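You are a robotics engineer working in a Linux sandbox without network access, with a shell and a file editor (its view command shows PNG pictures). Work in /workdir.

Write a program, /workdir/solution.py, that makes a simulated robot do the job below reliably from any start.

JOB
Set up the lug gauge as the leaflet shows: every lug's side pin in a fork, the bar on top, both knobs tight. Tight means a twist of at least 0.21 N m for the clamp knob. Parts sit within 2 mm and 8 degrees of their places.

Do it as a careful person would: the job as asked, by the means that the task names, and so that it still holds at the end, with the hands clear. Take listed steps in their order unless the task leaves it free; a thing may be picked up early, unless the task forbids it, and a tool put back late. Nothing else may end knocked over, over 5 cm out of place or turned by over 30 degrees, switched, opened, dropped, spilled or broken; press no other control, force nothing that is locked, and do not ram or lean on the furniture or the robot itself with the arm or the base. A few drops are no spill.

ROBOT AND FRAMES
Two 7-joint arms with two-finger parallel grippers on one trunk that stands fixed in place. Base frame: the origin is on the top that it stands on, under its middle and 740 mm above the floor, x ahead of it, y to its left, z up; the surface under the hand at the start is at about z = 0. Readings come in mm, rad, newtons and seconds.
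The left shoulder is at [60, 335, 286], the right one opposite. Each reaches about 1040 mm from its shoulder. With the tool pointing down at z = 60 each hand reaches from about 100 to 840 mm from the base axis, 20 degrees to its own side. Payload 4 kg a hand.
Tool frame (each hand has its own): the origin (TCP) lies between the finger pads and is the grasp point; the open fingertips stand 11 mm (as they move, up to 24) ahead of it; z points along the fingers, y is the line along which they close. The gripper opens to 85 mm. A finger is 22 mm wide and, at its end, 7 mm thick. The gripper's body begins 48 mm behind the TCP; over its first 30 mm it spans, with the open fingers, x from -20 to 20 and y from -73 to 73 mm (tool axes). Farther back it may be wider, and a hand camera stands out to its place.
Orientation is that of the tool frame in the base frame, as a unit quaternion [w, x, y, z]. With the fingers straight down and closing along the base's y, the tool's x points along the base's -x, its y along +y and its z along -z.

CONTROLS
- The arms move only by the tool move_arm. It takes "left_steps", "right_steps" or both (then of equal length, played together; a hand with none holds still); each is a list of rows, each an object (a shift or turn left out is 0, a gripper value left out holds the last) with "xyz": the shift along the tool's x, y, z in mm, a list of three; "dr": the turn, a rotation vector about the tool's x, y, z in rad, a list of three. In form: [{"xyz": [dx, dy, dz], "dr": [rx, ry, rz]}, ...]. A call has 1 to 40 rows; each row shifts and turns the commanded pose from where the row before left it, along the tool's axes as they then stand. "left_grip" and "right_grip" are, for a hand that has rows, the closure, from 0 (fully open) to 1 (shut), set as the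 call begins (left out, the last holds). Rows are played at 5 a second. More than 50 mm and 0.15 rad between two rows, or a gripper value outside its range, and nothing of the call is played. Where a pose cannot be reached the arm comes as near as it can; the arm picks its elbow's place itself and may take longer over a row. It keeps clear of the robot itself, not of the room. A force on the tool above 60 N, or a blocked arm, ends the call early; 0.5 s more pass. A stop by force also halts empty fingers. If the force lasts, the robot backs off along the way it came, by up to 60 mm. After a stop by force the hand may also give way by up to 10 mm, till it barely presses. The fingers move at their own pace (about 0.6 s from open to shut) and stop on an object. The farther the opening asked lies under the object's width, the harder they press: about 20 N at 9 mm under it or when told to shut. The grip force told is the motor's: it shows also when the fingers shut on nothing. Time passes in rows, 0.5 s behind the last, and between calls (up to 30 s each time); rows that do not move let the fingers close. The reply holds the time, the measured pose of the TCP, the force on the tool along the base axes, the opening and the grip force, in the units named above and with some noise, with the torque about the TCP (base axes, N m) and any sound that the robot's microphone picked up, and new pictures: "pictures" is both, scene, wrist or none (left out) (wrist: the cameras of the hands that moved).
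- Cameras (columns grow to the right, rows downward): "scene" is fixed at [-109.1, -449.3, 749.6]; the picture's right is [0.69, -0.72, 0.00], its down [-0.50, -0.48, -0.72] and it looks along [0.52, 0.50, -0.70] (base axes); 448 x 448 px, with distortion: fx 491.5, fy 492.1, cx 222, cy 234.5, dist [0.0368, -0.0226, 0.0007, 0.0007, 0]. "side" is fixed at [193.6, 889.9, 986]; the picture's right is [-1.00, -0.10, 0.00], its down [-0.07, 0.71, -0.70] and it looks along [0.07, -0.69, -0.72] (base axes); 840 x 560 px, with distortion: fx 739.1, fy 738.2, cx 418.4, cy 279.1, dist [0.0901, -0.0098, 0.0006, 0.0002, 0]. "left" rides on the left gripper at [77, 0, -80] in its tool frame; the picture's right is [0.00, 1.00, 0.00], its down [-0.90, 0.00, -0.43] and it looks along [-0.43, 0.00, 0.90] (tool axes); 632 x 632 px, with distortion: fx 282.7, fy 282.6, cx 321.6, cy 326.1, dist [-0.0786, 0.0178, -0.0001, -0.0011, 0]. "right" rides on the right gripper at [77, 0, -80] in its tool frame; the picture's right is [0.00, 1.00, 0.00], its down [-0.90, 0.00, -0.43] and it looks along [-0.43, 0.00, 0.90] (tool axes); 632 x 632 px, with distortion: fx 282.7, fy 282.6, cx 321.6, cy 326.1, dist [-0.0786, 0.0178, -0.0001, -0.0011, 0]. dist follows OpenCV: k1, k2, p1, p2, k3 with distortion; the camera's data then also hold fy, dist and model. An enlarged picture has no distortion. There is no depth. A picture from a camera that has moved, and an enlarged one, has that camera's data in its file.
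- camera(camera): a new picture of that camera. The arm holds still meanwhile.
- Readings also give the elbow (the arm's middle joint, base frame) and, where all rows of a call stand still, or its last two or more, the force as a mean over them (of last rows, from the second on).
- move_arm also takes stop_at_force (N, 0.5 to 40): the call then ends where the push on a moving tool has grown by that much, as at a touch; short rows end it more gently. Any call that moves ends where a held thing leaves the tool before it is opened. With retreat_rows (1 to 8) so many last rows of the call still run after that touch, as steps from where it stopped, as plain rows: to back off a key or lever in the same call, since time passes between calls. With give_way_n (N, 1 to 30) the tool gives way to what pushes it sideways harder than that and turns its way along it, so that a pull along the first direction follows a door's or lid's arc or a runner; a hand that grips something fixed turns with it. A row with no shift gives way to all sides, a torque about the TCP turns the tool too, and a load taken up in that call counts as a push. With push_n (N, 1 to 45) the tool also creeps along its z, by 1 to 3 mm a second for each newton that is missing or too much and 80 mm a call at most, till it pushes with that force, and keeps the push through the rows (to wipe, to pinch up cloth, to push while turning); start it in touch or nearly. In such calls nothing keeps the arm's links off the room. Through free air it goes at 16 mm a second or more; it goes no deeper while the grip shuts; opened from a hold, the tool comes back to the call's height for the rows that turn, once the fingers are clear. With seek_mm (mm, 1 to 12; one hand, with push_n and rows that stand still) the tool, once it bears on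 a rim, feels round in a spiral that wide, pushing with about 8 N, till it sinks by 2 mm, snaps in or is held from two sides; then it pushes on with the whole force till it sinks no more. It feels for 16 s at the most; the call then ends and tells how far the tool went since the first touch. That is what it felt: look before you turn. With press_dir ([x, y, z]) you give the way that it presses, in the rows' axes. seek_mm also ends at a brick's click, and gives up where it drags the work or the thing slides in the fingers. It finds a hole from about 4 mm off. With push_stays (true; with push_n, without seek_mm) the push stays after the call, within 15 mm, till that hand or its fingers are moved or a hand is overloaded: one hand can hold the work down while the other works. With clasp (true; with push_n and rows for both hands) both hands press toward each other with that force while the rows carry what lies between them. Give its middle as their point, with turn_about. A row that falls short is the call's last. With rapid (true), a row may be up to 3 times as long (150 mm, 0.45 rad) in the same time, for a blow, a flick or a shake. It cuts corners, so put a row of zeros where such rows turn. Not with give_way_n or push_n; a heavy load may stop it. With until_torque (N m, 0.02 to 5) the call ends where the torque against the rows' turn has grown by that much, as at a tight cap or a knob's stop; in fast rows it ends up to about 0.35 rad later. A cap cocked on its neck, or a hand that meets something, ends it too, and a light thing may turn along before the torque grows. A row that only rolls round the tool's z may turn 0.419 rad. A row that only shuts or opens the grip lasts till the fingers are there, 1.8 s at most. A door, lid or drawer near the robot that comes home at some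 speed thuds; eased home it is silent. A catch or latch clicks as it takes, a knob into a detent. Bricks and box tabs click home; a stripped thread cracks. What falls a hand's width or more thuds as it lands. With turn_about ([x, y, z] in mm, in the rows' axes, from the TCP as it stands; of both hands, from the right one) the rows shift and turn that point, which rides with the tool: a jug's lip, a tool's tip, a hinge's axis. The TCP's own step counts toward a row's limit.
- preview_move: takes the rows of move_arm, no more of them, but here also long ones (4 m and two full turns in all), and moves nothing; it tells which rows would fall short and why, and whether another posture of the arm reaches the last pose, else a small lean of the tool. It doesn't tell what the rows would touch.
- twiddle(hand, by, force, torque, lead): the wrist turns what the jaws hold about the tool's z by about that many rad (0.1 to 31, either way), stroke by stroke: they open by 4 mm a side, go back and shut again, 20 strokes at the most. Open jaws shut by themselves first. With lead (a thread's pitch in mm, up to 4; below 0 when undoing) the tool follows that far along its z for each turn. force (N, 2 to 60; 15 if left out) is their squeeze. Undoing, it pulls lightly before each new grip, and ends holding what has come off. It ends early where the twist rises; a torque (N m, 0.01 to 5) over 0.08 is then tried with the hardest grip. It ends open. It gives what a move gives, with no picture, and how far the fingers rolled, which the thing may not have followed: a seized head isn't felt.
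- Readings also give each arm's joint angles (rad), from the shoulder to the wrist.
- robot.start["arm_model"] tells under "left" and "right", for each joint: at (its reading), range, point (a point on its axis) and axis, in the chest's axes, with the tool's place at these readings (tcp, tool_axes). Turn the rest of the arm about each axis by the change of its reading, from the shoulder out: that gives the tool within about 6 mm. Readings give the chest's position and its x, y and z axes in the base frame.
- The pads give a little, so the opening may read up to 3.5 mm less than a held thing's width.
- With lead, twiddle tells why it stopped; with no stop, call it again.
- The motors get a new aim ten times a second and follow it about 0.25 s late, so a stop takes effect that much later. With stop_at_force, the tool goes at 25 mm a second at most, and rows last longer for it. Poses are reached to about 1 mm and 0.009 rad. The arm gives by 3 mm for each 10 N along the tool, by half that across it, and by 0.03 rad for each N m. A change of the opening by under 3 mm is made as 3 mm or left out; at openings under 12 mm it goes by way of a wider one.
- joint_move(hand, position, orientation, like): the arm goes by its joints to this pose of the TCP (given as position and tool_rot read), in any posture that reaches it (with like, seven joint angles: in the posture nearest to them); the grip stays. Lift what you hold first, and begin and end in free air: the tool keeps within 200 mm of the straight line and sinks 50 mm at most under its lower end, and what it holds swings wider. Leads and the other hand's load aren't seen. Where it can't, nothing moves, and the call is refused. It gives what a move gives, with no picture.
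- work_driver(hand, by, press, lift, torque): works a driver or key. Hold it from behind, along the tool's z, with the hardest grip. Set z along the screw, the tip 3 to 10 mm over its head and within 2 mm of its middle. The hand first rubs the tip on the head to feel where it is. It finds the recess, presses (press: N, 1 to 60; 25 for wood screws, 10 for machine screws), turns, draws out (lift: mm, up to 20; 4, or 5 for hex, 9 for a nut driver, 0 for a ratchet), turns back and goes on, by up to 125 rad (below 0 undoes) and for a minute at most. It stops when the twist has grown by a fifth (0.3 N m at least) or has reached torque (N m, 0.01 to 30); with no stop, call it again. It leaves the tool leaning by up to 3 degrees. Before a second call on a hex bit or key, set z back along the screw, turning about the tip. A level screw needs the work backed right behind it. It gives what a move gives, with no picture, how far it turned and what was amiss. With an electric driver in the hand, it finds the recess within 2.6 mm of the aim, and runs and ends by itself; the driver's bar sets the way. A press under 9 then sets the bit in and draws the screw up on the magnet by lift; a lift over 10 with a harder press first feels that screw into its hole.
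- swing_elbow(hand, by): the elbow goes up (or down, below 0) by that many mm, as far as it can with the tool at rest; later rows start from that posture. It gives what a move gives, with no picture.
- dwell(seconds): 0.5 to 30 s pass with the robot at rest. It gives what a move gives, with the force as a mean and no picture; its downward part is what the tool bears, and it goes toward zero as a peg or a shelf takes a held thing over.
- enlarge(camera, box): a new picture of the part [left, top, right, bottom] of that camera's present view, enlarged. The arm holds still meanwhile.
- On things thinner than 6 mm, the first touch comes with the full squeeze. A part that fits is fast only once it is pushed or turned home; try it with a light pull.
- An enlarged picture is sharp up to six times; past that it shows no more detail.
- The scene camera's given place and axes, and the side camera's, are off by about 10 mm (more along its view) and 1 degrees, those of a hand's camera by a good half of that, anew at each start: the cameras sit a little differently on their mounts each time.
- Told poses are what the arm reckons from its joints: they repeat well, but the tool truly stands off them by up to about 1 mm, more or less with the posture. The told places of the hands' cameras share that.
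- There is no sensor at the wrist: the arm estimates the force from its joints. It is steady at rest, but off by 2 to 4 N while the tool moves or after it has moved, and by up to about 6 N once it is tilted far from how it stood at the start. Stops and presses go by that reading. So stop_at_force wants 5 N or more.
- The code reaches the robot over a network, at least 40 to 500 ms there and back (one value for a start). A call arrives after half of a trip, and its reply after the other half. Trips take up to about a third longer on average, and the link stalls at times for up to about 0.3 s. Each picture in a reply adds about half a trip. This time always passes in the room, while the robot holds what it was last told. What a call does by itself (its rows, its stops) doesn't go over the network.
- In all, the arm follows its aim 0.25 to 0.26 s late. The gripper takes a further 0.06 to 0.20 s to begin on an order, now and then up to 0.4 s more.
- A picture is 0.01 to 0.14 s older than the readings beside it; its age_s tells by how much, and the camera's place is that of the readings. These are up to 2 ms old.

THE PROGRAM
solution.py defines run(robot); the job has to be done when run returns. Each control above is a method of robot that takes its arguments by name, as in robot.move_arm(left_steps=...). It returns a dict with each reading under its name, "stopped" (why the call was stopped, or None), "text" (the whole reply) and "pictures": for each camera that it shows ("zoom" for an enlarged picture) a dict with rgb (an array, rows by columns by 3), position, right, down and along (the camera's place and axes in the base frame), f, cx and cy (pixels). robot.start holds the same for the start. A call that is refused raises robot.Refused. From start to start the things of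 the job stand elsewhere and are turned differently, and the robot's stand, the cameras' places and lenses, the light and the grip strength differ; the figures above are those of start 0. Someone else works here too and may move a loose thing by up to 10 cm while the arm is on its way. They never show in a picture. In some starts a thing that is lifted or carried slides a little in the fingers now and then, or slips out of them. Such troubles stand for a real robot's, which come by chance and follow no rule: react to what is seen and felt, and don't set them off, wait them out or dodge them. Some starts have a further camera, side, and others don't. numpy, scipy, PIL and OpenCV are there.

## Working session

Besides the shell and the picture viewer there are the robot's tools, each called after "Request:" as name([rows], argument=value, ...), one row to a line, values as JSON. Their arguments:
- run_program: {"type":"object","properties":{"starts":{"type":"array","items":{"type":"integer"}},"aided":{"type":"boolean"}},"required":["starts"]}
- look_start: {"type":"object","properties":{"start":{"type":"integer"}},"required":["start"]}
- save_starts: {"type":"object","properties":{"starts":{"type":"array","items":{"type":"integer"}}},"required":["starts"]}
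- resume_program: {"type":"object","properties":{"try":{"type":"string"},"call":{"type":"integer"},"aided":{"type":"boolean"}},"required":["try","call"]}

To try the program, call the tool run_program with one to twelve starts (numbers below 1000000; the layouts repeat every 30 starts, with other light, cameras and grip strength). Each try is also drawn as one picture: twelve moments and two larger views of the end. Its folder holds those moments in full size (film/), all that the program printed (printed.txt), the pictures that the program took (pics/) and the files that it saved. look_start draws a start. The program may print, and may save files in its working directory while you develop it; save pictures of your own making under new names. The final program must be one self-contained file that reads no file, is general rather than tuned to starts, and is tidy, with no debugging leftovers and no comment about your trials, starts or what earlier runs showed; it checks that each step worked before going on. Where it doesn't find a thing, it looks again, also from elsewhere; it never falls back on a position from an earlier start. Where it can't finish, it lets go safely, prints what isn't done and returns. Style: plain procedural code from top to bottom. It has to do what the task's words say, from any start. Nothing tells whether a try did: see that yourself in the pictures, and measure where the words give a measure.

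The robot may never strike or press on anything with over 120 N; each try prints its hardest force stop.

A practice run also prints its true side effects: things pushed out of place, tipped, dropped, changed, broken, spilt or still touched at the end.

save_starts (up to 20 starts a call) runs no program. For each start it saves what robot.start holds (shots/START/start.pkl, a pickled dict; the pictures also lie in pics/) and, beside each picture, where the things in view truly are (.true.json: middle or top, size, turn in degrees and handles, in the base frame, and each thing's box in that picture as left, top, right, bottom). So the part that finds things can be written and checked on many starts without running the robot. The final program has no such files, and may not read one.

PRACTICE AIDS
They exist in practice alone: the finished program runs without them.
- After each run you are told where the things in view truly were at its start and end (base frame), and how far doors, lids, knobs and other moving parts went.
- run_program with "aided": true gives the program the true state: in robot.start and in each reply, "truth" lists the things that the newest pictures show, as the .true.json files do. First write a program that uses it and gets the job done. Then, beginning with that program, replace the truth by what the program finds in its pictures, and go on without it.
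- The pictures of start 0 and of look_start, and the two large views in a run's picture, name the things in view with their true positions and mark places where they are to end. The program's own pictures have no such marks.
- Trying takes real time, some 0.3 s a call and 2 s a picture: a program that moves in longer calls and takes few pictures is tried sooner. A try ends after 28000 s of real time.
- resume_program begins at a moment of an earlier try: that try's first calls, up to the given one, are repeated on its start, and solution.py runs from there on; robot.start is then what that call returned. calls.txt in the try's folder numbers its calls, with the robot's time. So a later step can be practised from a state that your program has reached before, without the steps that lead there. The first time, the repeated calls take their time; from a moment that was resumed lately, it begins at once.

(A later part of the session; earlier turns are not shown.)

View /tmp/m1.png

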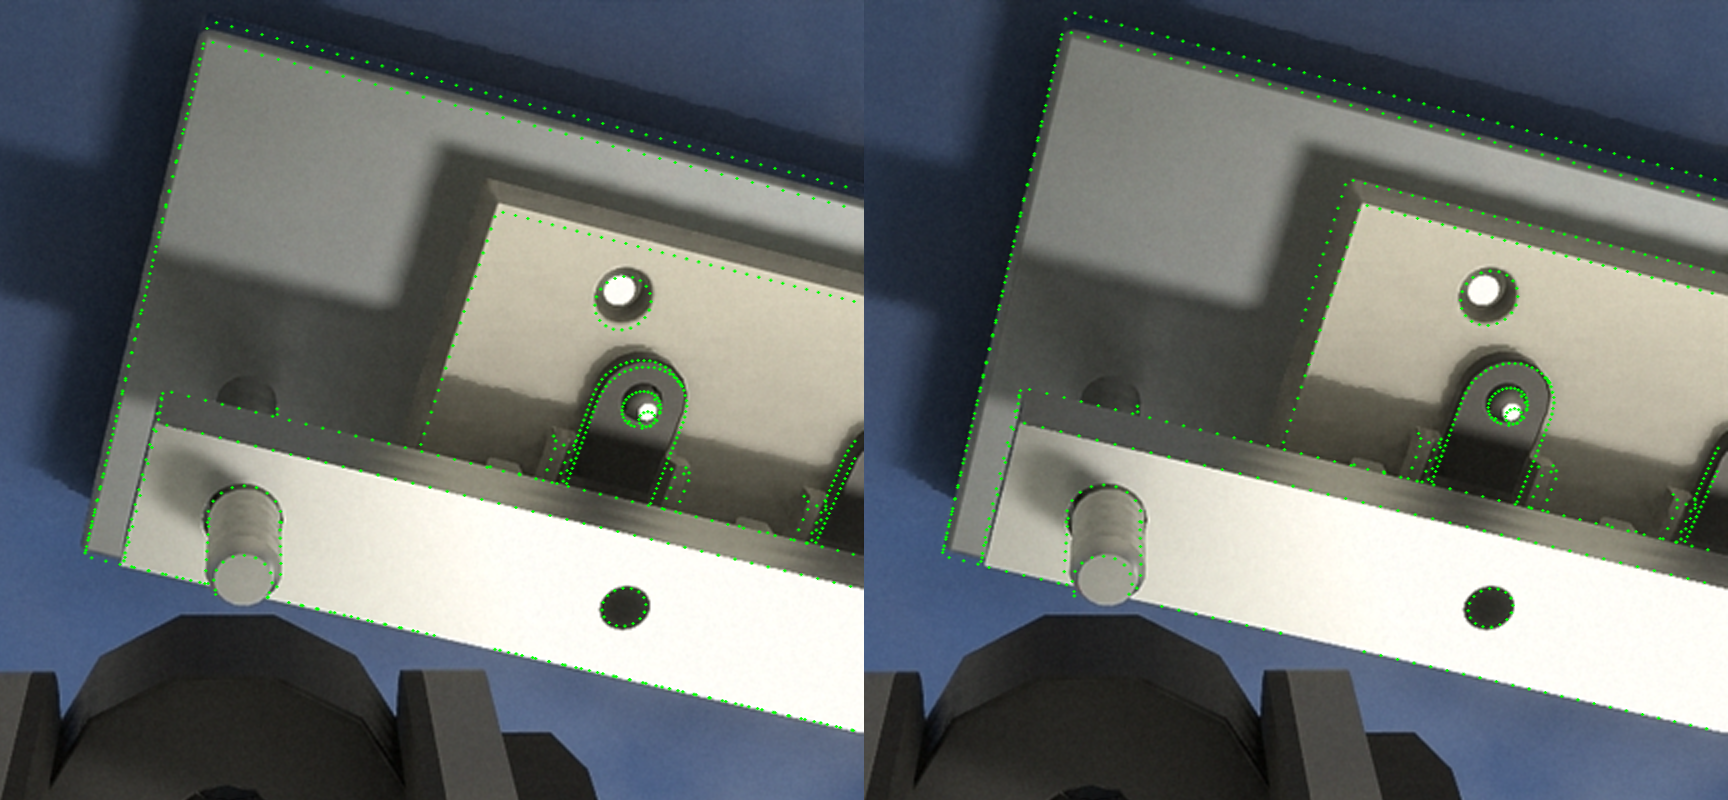

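```bash
cd /workdir && wc -l src/*.py && ls runs | tail -5
```

```text
  113 src/a_geo.py
  109 src/b_models.py
  236 src/c_vis.py
   87 src/d_find.py
  235 src/e_arm.py
  153 src/f_survey.py
  135 src/g_plan.py
  369 src/h_job.py
   45 src/z_dev.py
 1482 total
019_start21
019_start29
019_start6
019_start8
020_start20
```

```bash
cd /workdir && cat src/h_job.py
```

```text
# ---------------------------------------------------------------- taking a part

def close_look(job, kind, centre):
    """Looks at what lies near centre; returns its place if it is a loose part of this kind."""
    centre = np.r_[centre[:2], max(centre[2], job['board'][2, 3] + 4)]
    radius = MODELS[kind]['radius']
    views = look_twice(job, centre, radius + 20)
    if not views:
        return None
    tilts = (0,) if radius > 100 else (0, 15) if radius > 30 else (0, 18, 36)
    T, share = locate(kind, views, centre, 18, tilts, covers=[(MODELS['base'], job['base'], 0.0)])
    if share < 0.47 and radius < 30:
        T, share = max((T, share), locate_tumbled(kind, views, centre), key=lambda f: f[1])
    log('close', kind, job['hand'], ypr(T), round(share, 2))  # DBG
    dbg('close', views, [(kind, T)])  # DBG
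    if share < (0.41 if radius < 30 else 0.36) or in_seats(job, kind, middle(kind, T)[None])[0]:
        return None
    return T if kind not in LUG_SIDE or lug_colour(views, T) == kind else None


def find_part(job, kind):
    """The place of the next loose part of this kind; it is taken off the lists of sightings."""
    for _ in range(min(len(job['loose'][kind]), missing(job, kind) + 5)):
        T = close_look(job, kind, middle(kind, job['loose'][kind].pop(0)))
        if T is not None:
            for k, found in job['loose'].items():
                found[:] = [U for U in found if norm((middle(k, U) - middle(kind, T))[:2]) > 12]
            return T
    raise Trouble(f'no {kind} part was found')


def excess_width(job, hand, way):
    """How much wider the fingers stand than on the part's two faces."""
    excess = job['now'][hand + '_width'] - way['width']
    if abs(excess) > 4:
        raise Trouble('the part is not between the fingers')
    return excess


def pick(job, kind, T, plan):
    """Grips the part, notes its place in the tool's frame and lifts it."""
    hand, way = plan['hand'], plan['way']
    travel(job, hand, T @ plan['come'] @ at(z=-40), way['open'])
    view = picture(job, hand, middle(kind, T), min(MODELS[kind]['radius'] + 8, 110))
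    T0 = T  # DBG
    T, share = fit_pose(kind, [view], T, [1, 1, 0.5, 0.02, 0.02, 0.05], [1, 0.6, 0.3, 0.2, 0.15])
    log('pregrasp', T[:3, 3] - T0[:3, 3], np.degrees(rotvec(T @ inv(T0))), round(share, 2))  # DBG
    dbg('pre', [view], [(kind, T)])  # DBG
    if share < 0.45:
        raise Trouble('the part is no longer where it was')
    move(job, hand, [T @ plan['come'] @ at(z=-17)])
    if press_on(job, hand, T @ plan['come']) > 2:
        job['wary'] += 1
        raise Trouble('the fingers met something')
    held = inv(tool_of(job, hand)) @ T
    fingers(job, hand, 0)
    log('grip', job['now'][hand + '_width'], job['now'][hand + '_finger_force'], job['now'][hand + '_wrist_force'])  # DBG
    if excess_width(job, hand, way) < 0.7:
        axis, centre = held[:3, :3] @ way['axis'], put(held, way['centre'])
        square = turn(np.cross(axis, [0, np.sign(axis[1]), 0])) @ held[:3, :3]
        held = frame(square, centre * [1, 0, 1] - square @ way['centre'])
    job['held'] = {'kind': kind, 'way': way, 'from': T, 'T': held}
    move(job, hand, [at(z=25) @ job['aim'][hand]])


def release(job, hand):
    """Opens the fingers and draws them back; the part's place becomes the first one to look at again."""
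    held, job['held'] = job['held'], None
    job['last'] = held['kind'], tool_of(job, hand) @ held['T']
    fingers(job, hand, held['way']['open'])
    move(job, hand, [job['aim'][hand] @ at(z=-30)])


def set_down(job, hand, place):
    """Lowers the held part onto the board till it touches, and lets go."""
    goal = place @ inv(job['held']['T'])
    travel(job, hand, at(z=18) @ goal)
    press_on(job, hand, at(z=-2.5) @ goal, 8)
    release(job, hand)


def let_go(job):
    """Frees the working hand: what it still holds is put down on the bare board, or else where it came from."""
    hand, held = job['hand'], job['held']
    if held and job['now'][hand + '_width'] > 4:
        T = tool_of(job, hand) @ held['T']
        places = free_places(job, held['kind'], turn([0, 0, -bearing(T[:, 0])]) @ T[:3, :3])
        try:
            set_down(job, hand, min(places or [held['from']], key=lambda place: strain(hand, place @ inv(held['T']))))
            return
        except Trouble as trouble:
            print('While putting a part down:', trouble)
    job['held'] = None
    fingers(job, hand, job['now'][hand + '_width'] + 8)
    play(job, {hand: route(job, hand, [job['aim'][hand] @ at(z=-30)])})


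# ---------------------------------------------------------------- setting a part

# Heights (mm) above its seat at which a part is lined up, and the radius that the pictures take in.
HOVERS = {'red': (24, 12), 'white': (24, 12), 'gold': (20, 8), 'black': (20, 8), 'bar': (40, 28), 'knob': (40, 19)}
SIGHTS = {'red': 75, 'white': 75, 'gold': 36, 'black': 36, 'bar': 150, 'knob': 60}
SEAT_TURNS = {'bar': (0, np.pi), 'knob': np.arange(12) * np.pi / 6}
THREAD_START = 7.5


def held_place(kind, view, held, wide):
    """The held part's place in the tool's frame, as the view shows it, and the share of its edges found."""
    T = view['tool'] @ held
    pivot = view['tool'] @ at(*middle(kind, held))
    spread = [2, 0.3, 2, 0.01, 0.15, 0.01]
    guesses = grid([0], [0], (0, -3, 3, 6), [0], (0, -0.2, 0.2), [0]) if wide else [np.zeros(6)]
    shift, _ = max((fit_group([(kind, T)], [view], pivot, spread, [1, 0.6, 0.3], guess=g) for g in guesses), key=lambda f: f[1])
    last, share = fit_group([(kind, shift @ T)], [view], pivot, spread, [0.25, 0.15, 0.12])
    return inv(view['tool']) @ last @ shift @ T, share


def support_of(job, kind, seat):
    """What a part is lined up by, with places in the base's frame: a lug by its block, the rest by all there is."""
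    if kind in LUG_SIDE:
        return [(k, T) for k, T in job['placed'] if k in BLOCK_SIDE and T[0, 3] * seat[0, 3] > 0]
    return [('base', np.eye(4))] + [(k, T) for k, T in job['placed'] if k not in (kind, 'knob')]


def base_place(job, kind, seat, view, base, covers):
    """The base's place as this view shows it near the seat, and the share of edges found."""
    def refit(T, rise, sigmas):
        things = [(k, T @ U) for k, U in support_of(job, kind, seat)]
        shift, share = fit_group(things, [view], at(*(T @ seat)[:3, 3]), [2, 2, rise, 0.002, 0.002, 0.02], sigmas, covers)
        return shift @ T, share
    fits = [refit(at(x, y) @ base, 0.01, [1.2, 0.7, 0.4]) for x, y in [(0, 0), *grid((-1.8, 1.8), (-1.8, 1.8))]]
    return refit(max(fits, key=lambda f: f[1])[0], 0.7, [0.4, 0.25, 0.15])


def line_up(job, hand, seat):
    """Brings the held part just over its seat; returns the tool's pose that seats it, and the base's place."""
    held, base = job['held'], job['base']
    kind = held['kind']
    for k, lift in enumerate(HOVERS[kind]):
        goal = at(z=lift) @ base @ seat @ inv(held['T'])
        if norm((goal - job['aim'][hand])[:2, 3]) < 12:
            move(job, hand, [goal])
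        else:
            travel(job, hand, goal)
        if excess_width(job, hand, held['way']) > 0.7:
            raise Trouble('the part sits askew in the fingers')
        view = picture(job, hand, put(base @ seat, [0, 0, lift / 2 + 5]), SIGHTS[kind])
        h0, b0 = held['T'], base  # DBG
        T, share = held_place(kind, view, held['T'], not k)
        base, ground = base_place(job, kind, seat, view, base, [(MODELS[kind], view['tool'] @ T, 1.0)])
        log('hover', lift, 'held', middle(kind, T) - middle(kind, h0), np.degrees(rotvec(T @ inv(h0))), round(share, 2),  # DBG
            'base', (base @ seat - b0 @ seat)[:3, 3], np.degrees(rotvec(base @ inv(b0)))[2].round(2), round(ground, 2), job['now'][hand + '_width'])  # DBG
        dbg('hover', [view], [(kind, view['tool'] @ T)] + [(k, base @ U) for k, U in support_of(job, kind, seat)])  # DBG
        if share < 0.3 or ground < 0.25:
            raise Trouble('the part or its seat is not as expected')
        held['T'] = T
    return base @ seat @ inv(held['T']), base


def is_seated(job, kind, seat, hand, base, covers=()):
    """Whether a fresh view shows the part in its seat."""
    view = picture(job, hand, middle(kind, base @ seat), SIGHTS[kind])
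    base, _ = base_place(job, kind, seat, view, base, [(MODELS[kind], base @ seat, 1.0), *covers])
    T, share = fit_pose(kind, [view], base @ seat, [1, 1, 0.5, 0.05, 0.05, 0.05], [0.8, 0.5, 0.3, 0.2, 0.15], covers)
    off = inv(base @ seat) @ T
    log('seated', off[:3, 3], np.degrees(rotvec(off)), round(share, 2))  # DBG
    dbg('seated', [view], [(kind, T)])  # DBG
    corners = MODELS[kind]['corners']
    return share > 0.42 and norm(off[:3, 3]) < 1.6 and norm(put(off, corners) - corners, axis=1).max() < 2.5


def place(job, hand, seat):
    """Puts the held part into its seat, and a knob onto the start of its stud's thread."""
    kind = job['held']['kind']
    rise = THREAD_START * (kind == 'knob')
    for _ in range(3):
        goal, base = line_up(job, hand, seat)
        settle(job, hand, at(z=HOVERS[kind][1] - 1.5) @ goal)
        goal = at(z=rise) @ goal
        lack = press_on(job, hand, goal)
        if lack > 1.8:
            log('lack0', round(lack, 2))  # DBG
            lack = press_on(job, hand, goal)
        if lack > 1.8:
            log('lack1', round(lack, 2))  # DBG
            lack = feel_in(job, hand, goal, 10)
        log('lack', round(lack, 2))  # DBG
        if lack < 1.8:
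            break
    if lack > 3:
        raise Trouble(f'the {kind} part does not go into its seat')
    release(job, hand)
    if not (knob_rise(job, seat) < rise + 2 if kind == 'knob' else is_seated(job, kind, seat, hand, base)):
        raise Trouble(f'the {kind} part is not in its seat')


def set_part(job, kind, seat):
    """Brings a loose part to its seat, setting it down on the way where one grip does not do."""
    for _ in range(4):
        T = find_part(job, kind)
        options = pick_options(job, kind, T)
        plan = plan_carry(job, kind, T, options, [job['base'] @ seat @ at(yaw=a) for a in SEAT_TURNS.get(kind, (0,))])
        if plan:
            pick(job, kind, T, plan)
            place(job, plan['hand'], inv(job['base']) @ plan['goal'])
            job['placed'].append((kind, seat))
            job['last'], job['wary'] = None, 0
            return
        plan = plan_aside(job, kind, T, options)
        if plan:
            pick(job, kind, T, plan)
            set_down(job, plan['hand'], plan['goal'])
            job['loose'][kind].insert(0, plan['goal'])
        elif missing(job, kind) > 1:
            job['loose'][kind].insert(missing(job, kind) - 1, T)
        else:
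            job['last'] = kind, T
            break
    raise Trouble(f'no grasp fits the {kind} part')


def look_down(job, point, height):
    """Brings the hand that reaches best over the point, with its camera square to the bar."""
    poses = [(hand, upright(*point[:2], point[2] + height, bearing(job['base'][:, 1]) + a)) for hand in HANDS for a in (0, np.pi)]
    hand, T = min(poses, key=lambda p: strain(*p) + 0.3 * abs(twist_of(*p)) + 0.7 * (p[0] != job['hand']))
    take_turn(job, hand)
    now = job['aim'][hand]
    if norm((now - T)[:2, 3]) < 12 and now[2, 2] < -0.99:
        move(job, hand, [at(z=T[2, 3] - now[2, 3]) @ now, T], 55)
    else:
        travel(job, hand, T, 55)
    return hand


def review_lugs(job):
    """Looks at every lug again before the bar covers it; one that has left its seat counts as loose."""
    covers = [(MODELS['bar'], T, 1.0) for T in job['loose']['bar'][:1]]
    for kind, side in LUG_SIDE.items():
        hand = look_down(job, put(job['base'], [55 * side, 0, 0]), 100)
        for k, (other_kind, seat) in enumerate(job['placed']):
            if other_kind == kind and not is_seated(job, kind, seat, hand, job['base'], covers):
                del job['placed'][k]
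                job['last'] = kind, job['base'] @ seat
                raise Trouble(f'a {kind} lug has left its seat')


# ---------------------------------------------------------------- the knobs

LEAD, NEAR_BAR, TWIST = 1.25, 1.3, 0.34
KNOB_ROOM = make_body([lathe(0, 0, [(15, 0), (15, 23)])])
BAR_SEAT = STEPS[-3][1]


def knob_rise(job, seat):
    """How far (mm) the knob on this stud stands above the bar, as a fresh view shows it."""
    place = job['base'] @ seat
    hand = look_down(job, place[:3, 3], 55)
    view = picture(job, hand, middle('knob', place), SIGHTS['knob'])
    fits = [fit_group([('bar', job['base'] @ BAR_SEAT)], [view], at(*place[:3, 3], bearing(job['base'][:, 0])),
                      [2, 2, 0.7, 0.002, 0.002, 0.02], [1, 0.6, 0.4, 0.25, 0.15], [(KNOB_ROOM, place, 0.5)], guess)
            for guess in grid((-2, 0, 2), (-3, -1.5, 0, 1.5, 3), [0], [0], [0], [0])]
    shift, ground = max(fits, key=lambda f: f[1])
    fits = [fit_pose('knob', [view], shift @ place @ at(z=z, yaw=yaw), [0.1, 0.1, 2, 0.005, 0.005, 0.2], [0.8, 0.5, 0.3, 0.2, 0.15])
            for z, yaw in grid((0, 2.5, 5, 7.5), (0, 0.17, 0.35))]
    T, share = max(fits, key=lambda f: f[1])
    log('rise', hand, '+-'[int(seat[0, 3] < 0)], (inv(shift @ place) @ T)[:3, 3], round(share, 2), 'bar', (shift @ place - place)[:3, 3], round(ground, 2), job['now']['time_s'])  # DBG
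    dbg('rise', [view], [('knob', T), ('bar', shift @ job['base'] @ BAR_SEAT)])  # DBG
    if share < 0.33 or ground < 0.35:
        raise Trouble('no knob is seen on the stud')
    job['base'] = at(*(shift @ place - place)[:2, 3]) @ job['base']
    return (inv(shift @ place) @ T)[2, 3]


def turn_knob(job, seat, rise, by, torque):
    """Turns the knob that the hand stands over; tells whether its twist rose to the torque."""
    hand = job['hand']
    goal = frame(job['aim'][hand][:3, :3], put(job['base'] @ seat, [0, 0, rise + 6 + tip_z(28.8)]))
    move(job, hand, [at(z=12) @ goal], 40)
    settle(job, hand, goal)
    job['now'] = job['robot'].twiddle(hand=hand, by=by, lead=LEAD, torque=torque)
    job['aim'][hand] = tool_of(job, hand)
    log('twiddle', round(by, 1), torque, (inv(goal) @ job['aim'][hand])[:3, 3], [l for l in job['now']['text'].split('\n') if not l.startswith(('left_', 'right_', 'chest'))])  # DBG
    return 'rose to the torque' in (job['now']['stopped'] or '')


def run_down(job, seats):
    """Screws the knobs down by turns, always the higher one: one that went ahead would rock the bar over its lug."""
    rises = [THREAD_START + 1] * 2
    for _ in range(30):
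        k = int(rises[1] >= rises[0])
        rise = knob_rise(job, seats[k])
        by = np.clip((rise - NEAR_BAR) / LEAD * 2 * np.pi, 2.2, 18)
        if turn_knob(job, seats[k], rise, by, 0.15) and rise < 2.5:
            return seats[k], seats[1 - k]
        rises[k] = rise - by / (2 * np.pi) * LEAD
    raise Trouble('a knob does not run down its stud')


def tighten(job, seat):
    for _ in range(4):
        if turn_knob(job, seat, knob_rise(job, seat), 8, TWIST):
            return
    raise Trouble('a knob does not come tight')


def clamp(job):
    """Runs both knobs down, tightens them in turn and checks that they and the bar sit right."""
    last, first = run_down(job, [seat for _, seat in STEPS[-2:]])
    mark(job, 'down')  # DBG
    for seat in (first, last, first):
        tighten(job, seat)
    if max(abs(knob_rise(job, seat)) for seat in (first, last)) > 1.8:
        raise Trouble('a knob is tight but not down on the bar')
    if not is_seated(job, 'bar', BAR_SEAT, look_down(job, (job['base'] @ BAR_SEAT)[:3, 3], 90), job['base']):
        raise Trouble('the bar does not lie level')


# ---------------------------------------------------------------- the job

def work(job):
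    """Does the leaflet's steps that are left."""
    while steps_left(job):
        kind, seat = steps_left(job)[0]
        mark(job, 'step')  # DBG
        log('=====', kind, job['now']['time_s'])  # DBG
        if kind == 'bar':
            review_lugs(job)
        set_part(job, kind, seat)
    mark(job, 'clamp')  # DBG
    clamp(job)


def run(robot):
    start = robot.start
    job = {'robot': robot, 'now': start, 'hand': 'left', 'surveys': 0, 'base': None, 'loose': {}, 'placed': [],
           'held': None, 'last': None, 'wary': 0,
           'lens': {hand: start['pictures'][hand] for hand in HANDS}, 'skew': {hand: np.eye(4) for hand in HANDS}}
    job['aim'] = {hand: tool_of(job, hand) for hand in HANDS}
    job['mount'] = {hand: inv(tool_of(job, hand)) @ told_place(job['lens'][hand]) for hand in HANDS}
    job['finger_views'] = calibrate_on_fingers(job)
    persist(job)


def persist(job, looked=False):
    """Works through the job; after a mishap it frees the hand, looks at everything again and goes on."""
    done, setbacks = False, {}
    while not done and max(setbacks.values(), default=0) < 6:
        try:
            if not looked:
                survey(job)
            looked = False
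            if job['last']:
                job['loose'][job['last'][0]].insert(0, job['last'][1])
                job['last'] = None
            work(job)
            done = True
        except (Trouble, job['robot'].Refused) as trouble:
            print('Setback:', trouble)
            log('TROUBLE', trouble, job['now']['time_s'])  # DBG
            setbacks[len(job['placed'])] = setbacks.get(len(job['placed']), 0) + 1
            let_go(job)
    for hand in HANDS:
        play(job, {hand: route(job, hand, overhead(job['aim'][hand], parking(hand)))})
    if done:
        print('The gauge is set up and both knobs are tight.')
    else:
        print('Not done. Parts not set:', ', '.join(kind for kind, _ in steps_left(job)) or 'none', '- the knobs may not be tight.')
```

```bash
cd /workdir && cat src/a_geo.py src/b_models.py src/c_vis.py
```

```text
from functools import lru_cache

import cv2
import numpy as np
from scipy.spatial import ConvexHull
from scipy.spatial.transform import Rotation

inv, norm = np.linalg.inv, np.linalg.norm


# ---------------------------------------------------------------- frames

def frame(R=np.eye(3), p=(0, 0, 0)):
    T = np.eye(4)
    T[:3, :3], T[:3, 3] = R, p
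    return T


def turn(v):
    return Rotation.from_rotvec(v).as_matrix()


def rotvec(R):
    return Rotation.from_matrix(R[:3, :3]).as_rotvec()


def at(x=0.0, y=0.0, z=0.0, yaw=0.0):
    return frame(turn([0, 0, yaw]), (x, y, z))


def step_of(v):
    return frame(turn(v[3:6]), v[:3])


def put(T, P):
    return np.asarray(P, float) @ T[:3, :3].T + T[:3, 3]


def bearing(v):
    return np.arctan2(v[1], v[0])


def wrap(a):
    return (a + np.pi) % (2 * np.pi) - np.pi


def tilt_of(T):
    return np.arccos(np.clip(T[2, 2], -1, 1))


def is_near(A, B, shift, angle):
    return norm(A[:3, 3] - B[:3, 3]) < shift and norm(rotvec(inv(A) @ B)) < angle


def grid(*axes):
    return np.stack(np.meshgrid(*axes, indexing='ij'), -1).reshape(-1, len(axes)).astype(float)


# ---------------------------------------------------------------- shapes

def box(x0, x1, y0, y1, z0, z1):
    return grid((x0, x1), (y0, y1), (z0, z1))


def lathe(x, y, profile, sides=16):
    a = np.arange(sides) * 2 * np.pi / sides
    return np.vstack([np.c_[x + r * np.cos(a), y + r * np.sin(a), np.full(sides, z)] for r, z in profile])


def make_body(solids):
    """A union of convex solids, each given by its corners."""
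    planes = [np.unique(ConvexHull(s).equations.round(5), axis=0) for s in solids]
    corners = np.vstack(solids)
    mid = (corners.min(0) + corners.max(0)) / 2
    return {'solids': solids, 'planes': np.vstack(planes), 'first': np.cumsum([0] + [len(p) for p in planes[:-1]]),
            'corners': corners, 'mid': mid, 'radius': norm(corners - mid, axis=1).max()}


def gap_to(body, P):
    """About how far each point lies outside the body."""
    d = P @ body['planes'][:, :3].T + body['planes'][:, 3]
    return np.maximum.reduceat(d, body['first'], axis=1).min(axis=1)


def hidden(body, P, eye, margin=-0.08):
    """Which of the points the body hides from the eye (all in the body's frame)."""
    s = P @ body['planes'][:, :3].T + body['planes'][:, 3] - margin
    d = (eye - P) @ body['planes'][:, :3].T + 1e-9
    enter = np.maximum.reduceat(np.where(d < 0, -s / d, 0), body['first'], axis=1)
    leave = np.minimum.reduceat(np.where(d > 0, -s / d, 1), body['first'], axis=1)
    return (np.maximum(enter, 0) < leave).any(axis=1)


def make_model(solids, holes=(), spacing=1.0):
    """A body with points along its edges; holes are rims (x, y, z, radius, 1 on top or -1 below)."""
    model, rows = make_body(solids), []
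    for corners in solids:
        hull = ConvexHull(corners)
        for i, near in enumerate(hull.neighbors):
            for c, j in enumerate(near):
                n1, n2 = hull.equations[i, :3], hull.equations[j, :3]
                if j > i and n1 @ n2 < 0.9999:
                    a, b = corners[np.delete(hull.simplices[i], c)]
                    n = max(1, round(norm(b - a) / spacing))
                    rows += [np.r_[a + (b - a) * (m + 0.5) / n, (b - a) / norm(b - a), n1, n2] for m in range(n)]
    for x, y, z, r, side in holes:
        for a in np.linspace(0, 2 * np.pi, max(16, round(9 * r / spacing)), endpoint=False):
            rows.append([x + r * np.cos(a), y + r * np.sin(a), z, -np.sin(a), np.cos(a), 0, 0, 0, side, 0, 0, side])
    P, T, N1, N2 = np.split(np.array(rows), 4, axis=1)
    free = (gap_to(model, P + 0.15 * N1 - 0.05 * N2) > 0) & (gap_to(model, P + 0.15 * N2 - 0.05 * N1) > 0)
    bend = (N1 * N2).sum(1)
    model.update(P=P[free], T=T[free], N1=N1[free], N2=N2[free], sharp=((bend < 0.75) | (bend > 0.9999))[free])
    return model


# ---------------------------------------------------------------- the kit's parts and the gripper (mm)

STUD_X, STUD_Y, STUD_TOP = 128.0, 9.0, 48.0
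NESTS = np.array([-38.0, -5.0, 28.0])
BLOCK_SIDE = {'red': -1, 'white': 1}
LUG_SIDE = {'gold': -1, 'black': 1}


def board_model():
    """Origin in the middle of the top; y points away from the label."""
    pads = [box(x - 24, x + 24, y - 24, y + 24, 0, 4) for x in (-200, 200) for y in (-49.2, 12.8, 74.8)]
    rests = [box(x - 3, x + 3, 97, 127, 0, 8) for x in (-75, 75)]
    return make_model([box(-329.3, 329.3, -139.3, 139.3, -10, 0)] + pads + rests, spacing=5)


def base_model():
    """Origin in the middle of the top; the dowels stand toward -y."""
    dowels = [lathe(x, -20, [(3, 0), (3, 5.2), (1.6, 8.9)], 12) for x in (-81, -29, 21, 89)]
    studs = [lathe(x, STUD_Y, [(4, 0), (4, STUD_TOP - 2), (3.1, STUD_TOP)]) for x in (-STUD_X, STUD_X)]
    return make_model([box(-144.4, 144.4, -35.5, 35.5, -16, 0)] + dowels + studs, spacing=2)


def block_model(side):
    """Origin in the middle of the bottom; three nests, each with a peg, two rails and a fork."""
    solids = [box(-52, 52, -24.5, 24.5, 0, 12)]
    rail = ((5.8, 12), (8.65, 12), (5.8, 13.75), (6.87, 15.13), (8.65, 15.13))
    prong = grid((2.72, 5.08), (12, 19.5))
    for x in side * NESTS:
        solids.append(lathe(x, -6, [(2, 12), (2, 15.7), (1, 17.57)], 12))
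        for k in (-1, 1):
            solids.append(np.array([[x + k * a, y, z] for y in (0.5, 16.55) for a, z in rail]))
            solids.append(np.array([[x + side * a, 11.5 + k * y, z] for a in (11.1, 14.9) for y, z in prong]))
    return make_model(solids, [(k * (30 + 4 * side), -17.5, 12, 3.32, 1) for k in (-1, 1)], 1.5)


def lug_model(side):
    """Origin under the middle of the cube; the tongue points along x, the side pin along side * y."""
    def side_pin(profile):
        return lathe(0, 6.63, profile, 12)[:, [0, 2, 1]] * [1, side, 1]
    tongue = np.vstack([box(0, 1, -5.5, 5.5, 0, 2.4), lathe(17.55, 0, [(5.5, 0), (5.5, 2.4)])])
    solids = [box(-5, 5, -5.5, 5.5, 0, 11.2), tongue, lathe(0, 0, [(1.8, 11), (1.8, 15.4), (1.3, 15.9)], 12),
              side_pin([(1.95, 4), (1.95, 14.7), (1.45, 15.2)]), side_pin([(2.6, 4), (2.6, 8)])]
    return make_model(solids, [(17.55, 0, 2.4, 2.32, 1), (17.55, 0, 0, 2.32, -1)], 0.7)


def bar_model():
    """Origin in the middle of the bottom."""
    holes = [(k * STUD_X, 0, 10, 4.16, 1) for k in (-1, 1)]
    holes += [(k * (55 + x), 0, 10, 2.5, 1) for k in (-1, 1) for x in NESTS]
    return make_model([box(-140, 140, -9, 9, 0, 10)], holes, 2)


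def knob_model():
    """Origin under the hub; twelve flats."""
    solids = [lathe(0, 0, [(14.9, 5), (14.9, 15)], 12), lathe(0, 0, [(8, 0), (8, 5)], 12)]
    return make_model(solids, [(0, 0, 15, 4.36, 1), (0, 0, 0, 4.36, -1)], 0.8)


def tip_z(width):
    """How far the fingertips stand ahead of the TCP at this opening."""
    return np.sqrt(57.15 ** 2 - (width / 2 - 5.5) ** 2) - 32.85


def pad_corners(side):
    """A finger's pad, with the origin at the tip of its inner face."""
    rim = [(6.1 + 4.9 * np.cos(a), 4.9 * np.sin(a) - 4.9) for a in np.linspace(0, np.pi / 2, 5)] + [(11, -37.5)]
    return np.array([[k * x, side * y, z] for x, z in rim for k in (-1, 1) for y in (0, 6.6)])


def finger_solids(width):
    """Both fingers in the tool frame: pads, the ribs behind them and the links above."""
    pad = box(-11, 11, 0, 6.6, -37.5, 0)
    rib = np.vstack([box(-8, 8, 6, y, -38, z) for y, z in ((7, -4.5), (11.5, -7), (14, -12))])
    link = np.vstack([box(-14, 14, -1, 20, -50, -36), box(-19, 19, -1, 32, -72, -55)])
    return [(s + [0, width / 2, tip_z(width)]) * [1, side, 1] for side in (-1, 1) for s in (pad, rib, link)]


MODELS = {'board': board_model(), 'base': base_model(), 'bar': bar_model(), 'knob': knob_model(),
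          **{kind: block_model(side) for kind, side in BLOCK_SIDE.items()},
          **{kind: lug_model(side) for kind, side in LUG_SIDE.items()}}
PADS = {side: make_model([pad_corners(side)], spacing=0.5) for side in (-1, 1)}
KNOB_HOLE = make_body([lathe(0, 0, [(4.1, -0.1), (4.1, 0.1)])])
BOARD_SLAB, BOARD_PADS = make_body(MODELS['board']['solids'][:1]), make_body(MODELS['board']['solids'][1:])


def middle(kind, T):
    return put(T, MODELS[kind]['mid'])


def leaflet():
    """The leaflet's steps in order: each part's kind and its seat in the base's frame."""
    blocks = {kind: at(55 * side, -2.5, 0) for kind, side in BLOCK_SIDE.items()}
    steps = list(blocks.items())
    for block, lug in (('red', 'gold'), ('white', 'black')):
        steps += [(lug, blocks[block] @ at(LUG_SIDE[lug] * x, 11.53, 12, -np.pi / 2)) for x in NESTS]
    return steps + [('bar', at(0, STUD_Y, 23.2))] + [('knob', at(x, STUD_Y, 33.2)) for x in (-STUD_X, STUD_X)]


STEPS = leaflet()


def steps_left(job):
    return [step for step in STEPS if not any(step[0] == kind and np.allclose(step[1], seat) for kind, seat in job['placed'])]


def missing(job, kind):
    return sum(k == kind for k, _ in steps_left(job))


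# ---------------------------------------------------------------- laying models on pictures

def tone_of(kind, img):
    """A grey picture in which this kind of thing is brighter than what it lies on."""
    red, green, blue = np.moveaxis(2 * np.log(img), 2, 0)
    if kind == 'board':
        return blue - red
    if kind in ('base', 'bar'):
        return red - blue
    if kind == 'red':
        return np.maximum(red - green, 0.45)
    if kind == 'gold':
        return np.maximum(green - blue, 0.35)
    if kind == 'white':
        return red
    return -np.maximum(np.maximum(red, green), blue + 0.5 * (blue - red))


def make_view(pic, cam, tool, width):
    """A picture without distortion, with the places of its camera and of the fingers in it."""
    img = cv2.GaussianBlur(np.sqrt(pic['rgb'].astype(np.float32) + 4) * 16, (0, 0), 0.8)
    noise = np.median(norm(img[:, 2:] - img[:, :-2], axis=2))
    return {'img': img, 'f': pic['f'], 'c': np.array([pic['cx'], pic['cy']]), 'size': np.array(img.shape[1::-1]),
            'grain': max(3.0, 2.5 * noise), 'cam': cam, 'tool': tool, 'width': width,
            'rgb': pic['rgb'],  # DBG
            'covers': [(make_body(finger_solids(width)), tool, 0.7)]}


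def pixels(view, C):
    """Picture places of points given in the camera's frame."""
    return C[:, :2] / np.maximum(C[:, 2:], 1.0) * view['f'] + view['c']


def seen_edges(model, view, T, covers):
    """Indices of the edge points that show with the model at T in the camera's frame."""
    eye = inv(T)[:3, 3]
    ray = eye - model['P']
    ray /= norm(ray, axis=1)[:, None]
    f1, f2 = (ray * model['N1']).sum(1), (ray * model['N2']).sum(1)
    u = pixels(view, put(T, model['P']))
    ok = (f1 * f2 < 0) | (model['sharp'] & (f1 > 0) & (f2 > 0))
    ok &= (np.abs((ray * model['T']).sum(1)) < 0.95) & (u > 4).all(1) & (u < view['size'] - 5).all(1)
    i = np.flatnonzero(ok)
    i = i[~hidden(model, model['P'][i], eye)]
    for body, place, margin in covers:
        back = inv(place) @ view['cam']
        i = i[~hidden(body, put(back @ T, model['P'][i]), back[:3, 3], margin)]
    return i


def edge_profiles(model, view, T, i, reach):
    """Where and how strong the picture's edges are across each edge point, within reach (mm) either way."""
    C = put(T, model['P'][i])
    u = pixels(view, C)
    t = pixels(view, put(T, model['P'][i] + 0.1 * model['T'][i])) - u
    t /= norm(t, axis=1)[:, None]
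    n = np.c_[-t[:, 1], t[:, 0]]
    scale = view['f'] / C[:, 2]
    half = int(np.clip(reach * scale.max() + 3, 5, 70))
    s = np.arange(-half, half + 1, dtype=float)
    line = 0
    for along in (-2, 0, 2):
        q = (u[:, None] + along * t[:, None] + s[None, :, None] * n[:, None]).astype(np.float32)
        line = line + cv2.remap(view['img'], q[..., 0], q[..., 1], cv2.INTER_LINEAR, borderMode=cv2.BORDER_REPLICATE)
    g = norm(line[:, 2:] - line[:, :-2], axis=2) / 3
    left, mid, right = g[:, :-2], g[:, 1:-1], g[:, 2:]
    peak = (mid > left) & (mid >= right)
    place = s[2:-2] + np.where(peak, 0.5 * (left - right) / np.minimum(left - 2 * mid + right, -1e-6), 0)
    strength = np.where(peak, mid ** 2 / (mid ** 2 + view['grain'] ** 2) * (0.6 + 0.4 * mid / (mid + 25)), 0)
    return {'P': model['P'][i], 'u': u, 'n': n, 'scale': scale, 'place': place / scale[:, None], 'strength': strength}


def fit(terms, x, spread, sigmas):
    """Moves the numbers x till the models' edges lie on the pictures' edges.

    A term is (model, view, pose, covers), where pose(x) is the model's place in the camera's frame.
    Each number is held near zero with its spread; the sigmas (mm) are the stages from coarse to fine.
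    Returns x and the share of the edges that were found.
    """
    x, hold = np.array(x, float), 1 / np.array(spread, float) ** 2
    nudge = np.minimum(np.array(spread) * 1e-2, 1e-3)
    found = [np.zeros(1)]
    for sigma in sigmas:
        sets = []
        for model, view, pose, covers in terms:
            T = pose(x)
            i = seen_edges(model, view, T, covers)
            if len(i) > 8:
                prof = edge_profiles(model, view, T, i, 3 * sigma + 0.5)
                moved = [pixels(view, put(pose(x + e), prof['P'])) - prof['u'] for e in np.diag(nudge)]
                sets.append((prof, (np.array(moved) * prof['n']).sum(2).T / nudge / prof['scale'][:, None]))
        if not sets:
            return x, 0.0
        x0 = x.copy()
        for _ in range(5):
            H, g, found = np.diag(hold), -hold * x, []
            for prof, J in sets:
                blur = np.maximum(sigma, 0.7 / prof['scale'])
                off = prof['place'] - (J @ (x - x0))[:, None]
                w = prof['strength'] * np.exp(-0.5 * (off / blur[:, None]) ** 2)
                weight = 1 / (8 * blur ** 2 * (w.sum(1) + 0.25))
                H = H + J.T @ ((weight * w.sum(1))[:, None] * J)
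                g = g + J.T @ (weight * (w * off).sum(1))
                found.append(w.max(1))
            x = x + 1.3 * np.linalg.solve(H, g)
    return x, float(np.concatenate(found).mean())


def fit_group(things, views, pivot, spread, sigmas, covers=(), guess=np.zeros(6)):
    """The rigid shift (base frame) that lays things (kind, T) on the views, and the share of their edges found.

    The spread and the first guess are along and about the pivot's axes.
    """
    back, terms = inv(pivot), []
    for view in views:
        for kind, T in things:
            others = [(MODELS[k], place, 0.0) for k, place in things if place is not T]
            terms.append((MODELS[kind], view, lambda x, A=inv(view['cam']) @ pivot, B=back @ T: A @ step_of(x) @ B,
                          view['covers'] + list(covers) + others))
    x, share = fit(terms, guess, spread, sigmas)
    return pivot @ step_of(x) @ back, share


def fit_pose(kind, views, T, spread, sigmas, covers=()):
    """One thing's refined place; the spread is along and about the base frame's axes."""
    shift, share = fit_group([(kind, T)], views, at(*middle(kind, T)), spread, sigmas, covers)
    return shift @ T, share


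def shadow(body, T, eye, centre, half, res):
    """The body's outline as the eye sees it on the level plane through centre, filled; res mm a pixel."""
    mask = np.zeros((2 * half + 1,) * 2, np.uint8)
    P = put(T, body['corners']) - eye
    flat = eye[:2] + P[:, :2] * (centre[2] - eye[2]) / np.minimum(P[:, 2:], -1)
    u = (((flat - centre[:2]) / res + half) * 8).astype(np.int32)
    for corners in np.split(u, np.cumsum([len(s) for s in body['solids']])[:-1]):
        cv2.fillConvexPoly(mask, cv2.convexHull(corners), 1, shift=3)
    return mask.astype(np.float32)


def flux_map(view, kind, centre, half, res, covers):
    """A level map whose sum over a shape tells how much of its rim has the kind's tone on the inside."""
    a = np.arange(-half, half + 1) * res
    u = pixels(view, put(inv(view['cam']), centre + grid(a, a, [0])[:, [1, 0, 2]]))
    seen = ((u > 2) & (u < view['size'] - 3)).all(1).reshape(len(a), -1).astype(np.float32)
    for body, place, _ in view['covers'] + list(covers):
        seen *= 1 - cv2.dilate(shadow(body, place, view['cam'][:3, 3], centre, half, res), np.ones((5, 5)))
    tone = cv2.GaussianBlur(tone_of(kind, view['img']), (0, 0), 0.4 * res * view['f'] / norm(view['cam'][:3, 3] - centre))
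    u = u.reshape(len(a), -1, 2).astype(np.float32)
    tone = cv2.remap(tone, u, None, cv2.INTER_LINEAR, borderMode=cv2.BORDER_REPLICATE)
    gy, gx = np.gradient(cv2.GaussianBlur(tone, (0, 0), 1.2))
    gain = seen / (cv2.dilate(np.hypot(gx, gy), np.ones((5, 5))) + 0.06)
    return -np.gradient(gx * gain, axis=1) - np.gradient(gy * gain, axis=0), seen


def search(kind, views, centre, reach, res, turns, rises, count, apart, covers=(), doubt=None):
    """The best places (score, T) for the model's outline with its middle within reach (mm) of centre."""
    model = MODELS[kind]
    centre, n, m = np.array(centre, float), int(reach / res), int(1.25 * model['radius'] / res) + 2
    total = np.zeros((len(rises), len(turns), 2 * n + 1, 2 * n + 1), np.float32)
    shown = np.zeros_like(total)
    for view in views:
        eye = view['cam'][:3, 3]
        slides = np.round(np.outer(rises, centre[:2] - eye[:2]) / (eye[2] - centre[2]) / res).astype(int)
        spare = np.abs(slides).max()
        flux, seen = flux_map(view, kind, centre, n + m + spare, res, covers)
        if not seen.any():
            continue
        if reach > 80:
            eye = centre + [0, 0, eye[2] - centre[2]]
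        for k, R in enumerate(turns):
            T = frame(R, centre - R @ model['mid'])
            mask = shadow(model, T, eye, centre, m, res)
            if kind == 'knob':
                mask += 2 * shadow(KNOB_HOLE, T @ at(z=15 * (R[:, 2] @ (eye - centre) > 0)), eye, centre, m, res)
            rim = np.hypot(*np.gradient(mask))
            rim_sum = rim.sum()
            score = cv2.matchTemplate(flux, mask / rim_sum, cv2.TM_CCORR)
            share = np.ones_like(score) if seen.all() else cv2.matchTemplate(seen, rim / rim_sum, cv2.TM_CCORR)
            for j, (dx, dy) in enumerate(slides + spare):
                total[j, k] += score[dy:dy + 2 * n + 1, dx:dx + 2 * n + 1]
                shown[j, k] += share[dy:dy + 2 * n + 1, dx:dx + 2 * n + 1]
    total /= np.maximum(shown, 1.0) + 0.15
    best, rise, found = total.max(0), total.argmax(0), []
    a = np.arange(-n, n + 1) * res
    if doubt:
        best -= doubt(centre + grid(a, a, [0])[:, [1, 0, 2]]).reshape(len(a), -1)
    for _ in range(count):
        k, row, col = np.unravel_index(best.argmax(), best.shape)
        middle = centre + [a[col], a[row], rises[rise[k, row, col]]]
        found.append((float(best[k, row, col]), frame(turns[k], middle - turns[k] @ model['mid'])))
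        alike = np.einsum('kij,ij->k', turns, turns[k]) >= 1 + 2 * np.cos(apart[1]) - 1e-6
        best[alike] = np.where(np.hypot(a - a[col], a[:, None] - a[row]) < apart[0], -9, best[alike])
    return found


def edge_maps(view, spread):
    """For six directions, how near (within spread pixels) each pixel lies to an edge that way."""
    gx, gy = np.gradient(view['img'], axis=(1, 0))
    maps = []
    for a in np.arange(6) * np.pi / 6:
        across = norm(gx * np.cos(a) + gy * np.sin(a), axis=2)
        along = norm(gy * np.cos(a) - gx * np.sin(a), axis=2)
        g = np.maximum(across - along, 0).astype(np.float32) ** 2
        g = cv2.dilate(g / (g + view['grain'] ** 2), np.ones((int(spread) | 1,) * 2))
        maps.append(cv2.GaussianBlur(g, (0, 0), spread / 2))
    return np.pad(np.array(maps)[:, 1:-1, 1:-1], ((0, 0), (1, 1), (1, 1)))


def shift_scores(model, view, T, shifts):
    """How well the model's edges meet the picture's, for each of the shifts in the camera's frame."""
    i = seen_edges(model, view, T, ())
    if not len(i):
        return np.zeros(len(shifts))
    i = i[np.linspace(0, len(i) - 1, 60).astype(int)]
    C = put(T, model['P'][i])
    t = pixels(view, put(T, model['P'][i] + 0.1 * model['T'][i])) - pixels(view, C)
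    way = np.round(np.arctan2(t[:, 0], -t[:, 1]) * 6 / np.pi).astype(int) % 6
    u = pixels(view, (C[None] + shifts[:, None]).reshape(-1, 3)).round().astype(int)
    u = np.clip(u, 0, view['size'] - 1).reshape(len(shifts), -1, 2)
    if 'edges' not in view:
        view['edges'] = edge_maps(view, 0.012 * view['f'])
    return view['edges'][way, u[..., 1], u[..., 0]].mean(1)


def orientations(yaw_step, yaw_span=360, tilts=(0,), tilt_step=20):
    """Rotations that cover these yaws and tilts (degrees)."""
    out = []
    for tilt in np.radians(tilts):
        ways = max(1, round(360 * np.sin(tilt) / tilt_step))
        for way in np.arange(ways) * 2 * np.pi / ways:
            lean = turn([tilt * np.cos(way), tilt * np.sin(way), 0])
            out += [lean @ turn([0, 0, yaw]) for yaw in np.radians(np.arange(0, yaw_span, yaw_step))]
    return np.array(out)
```

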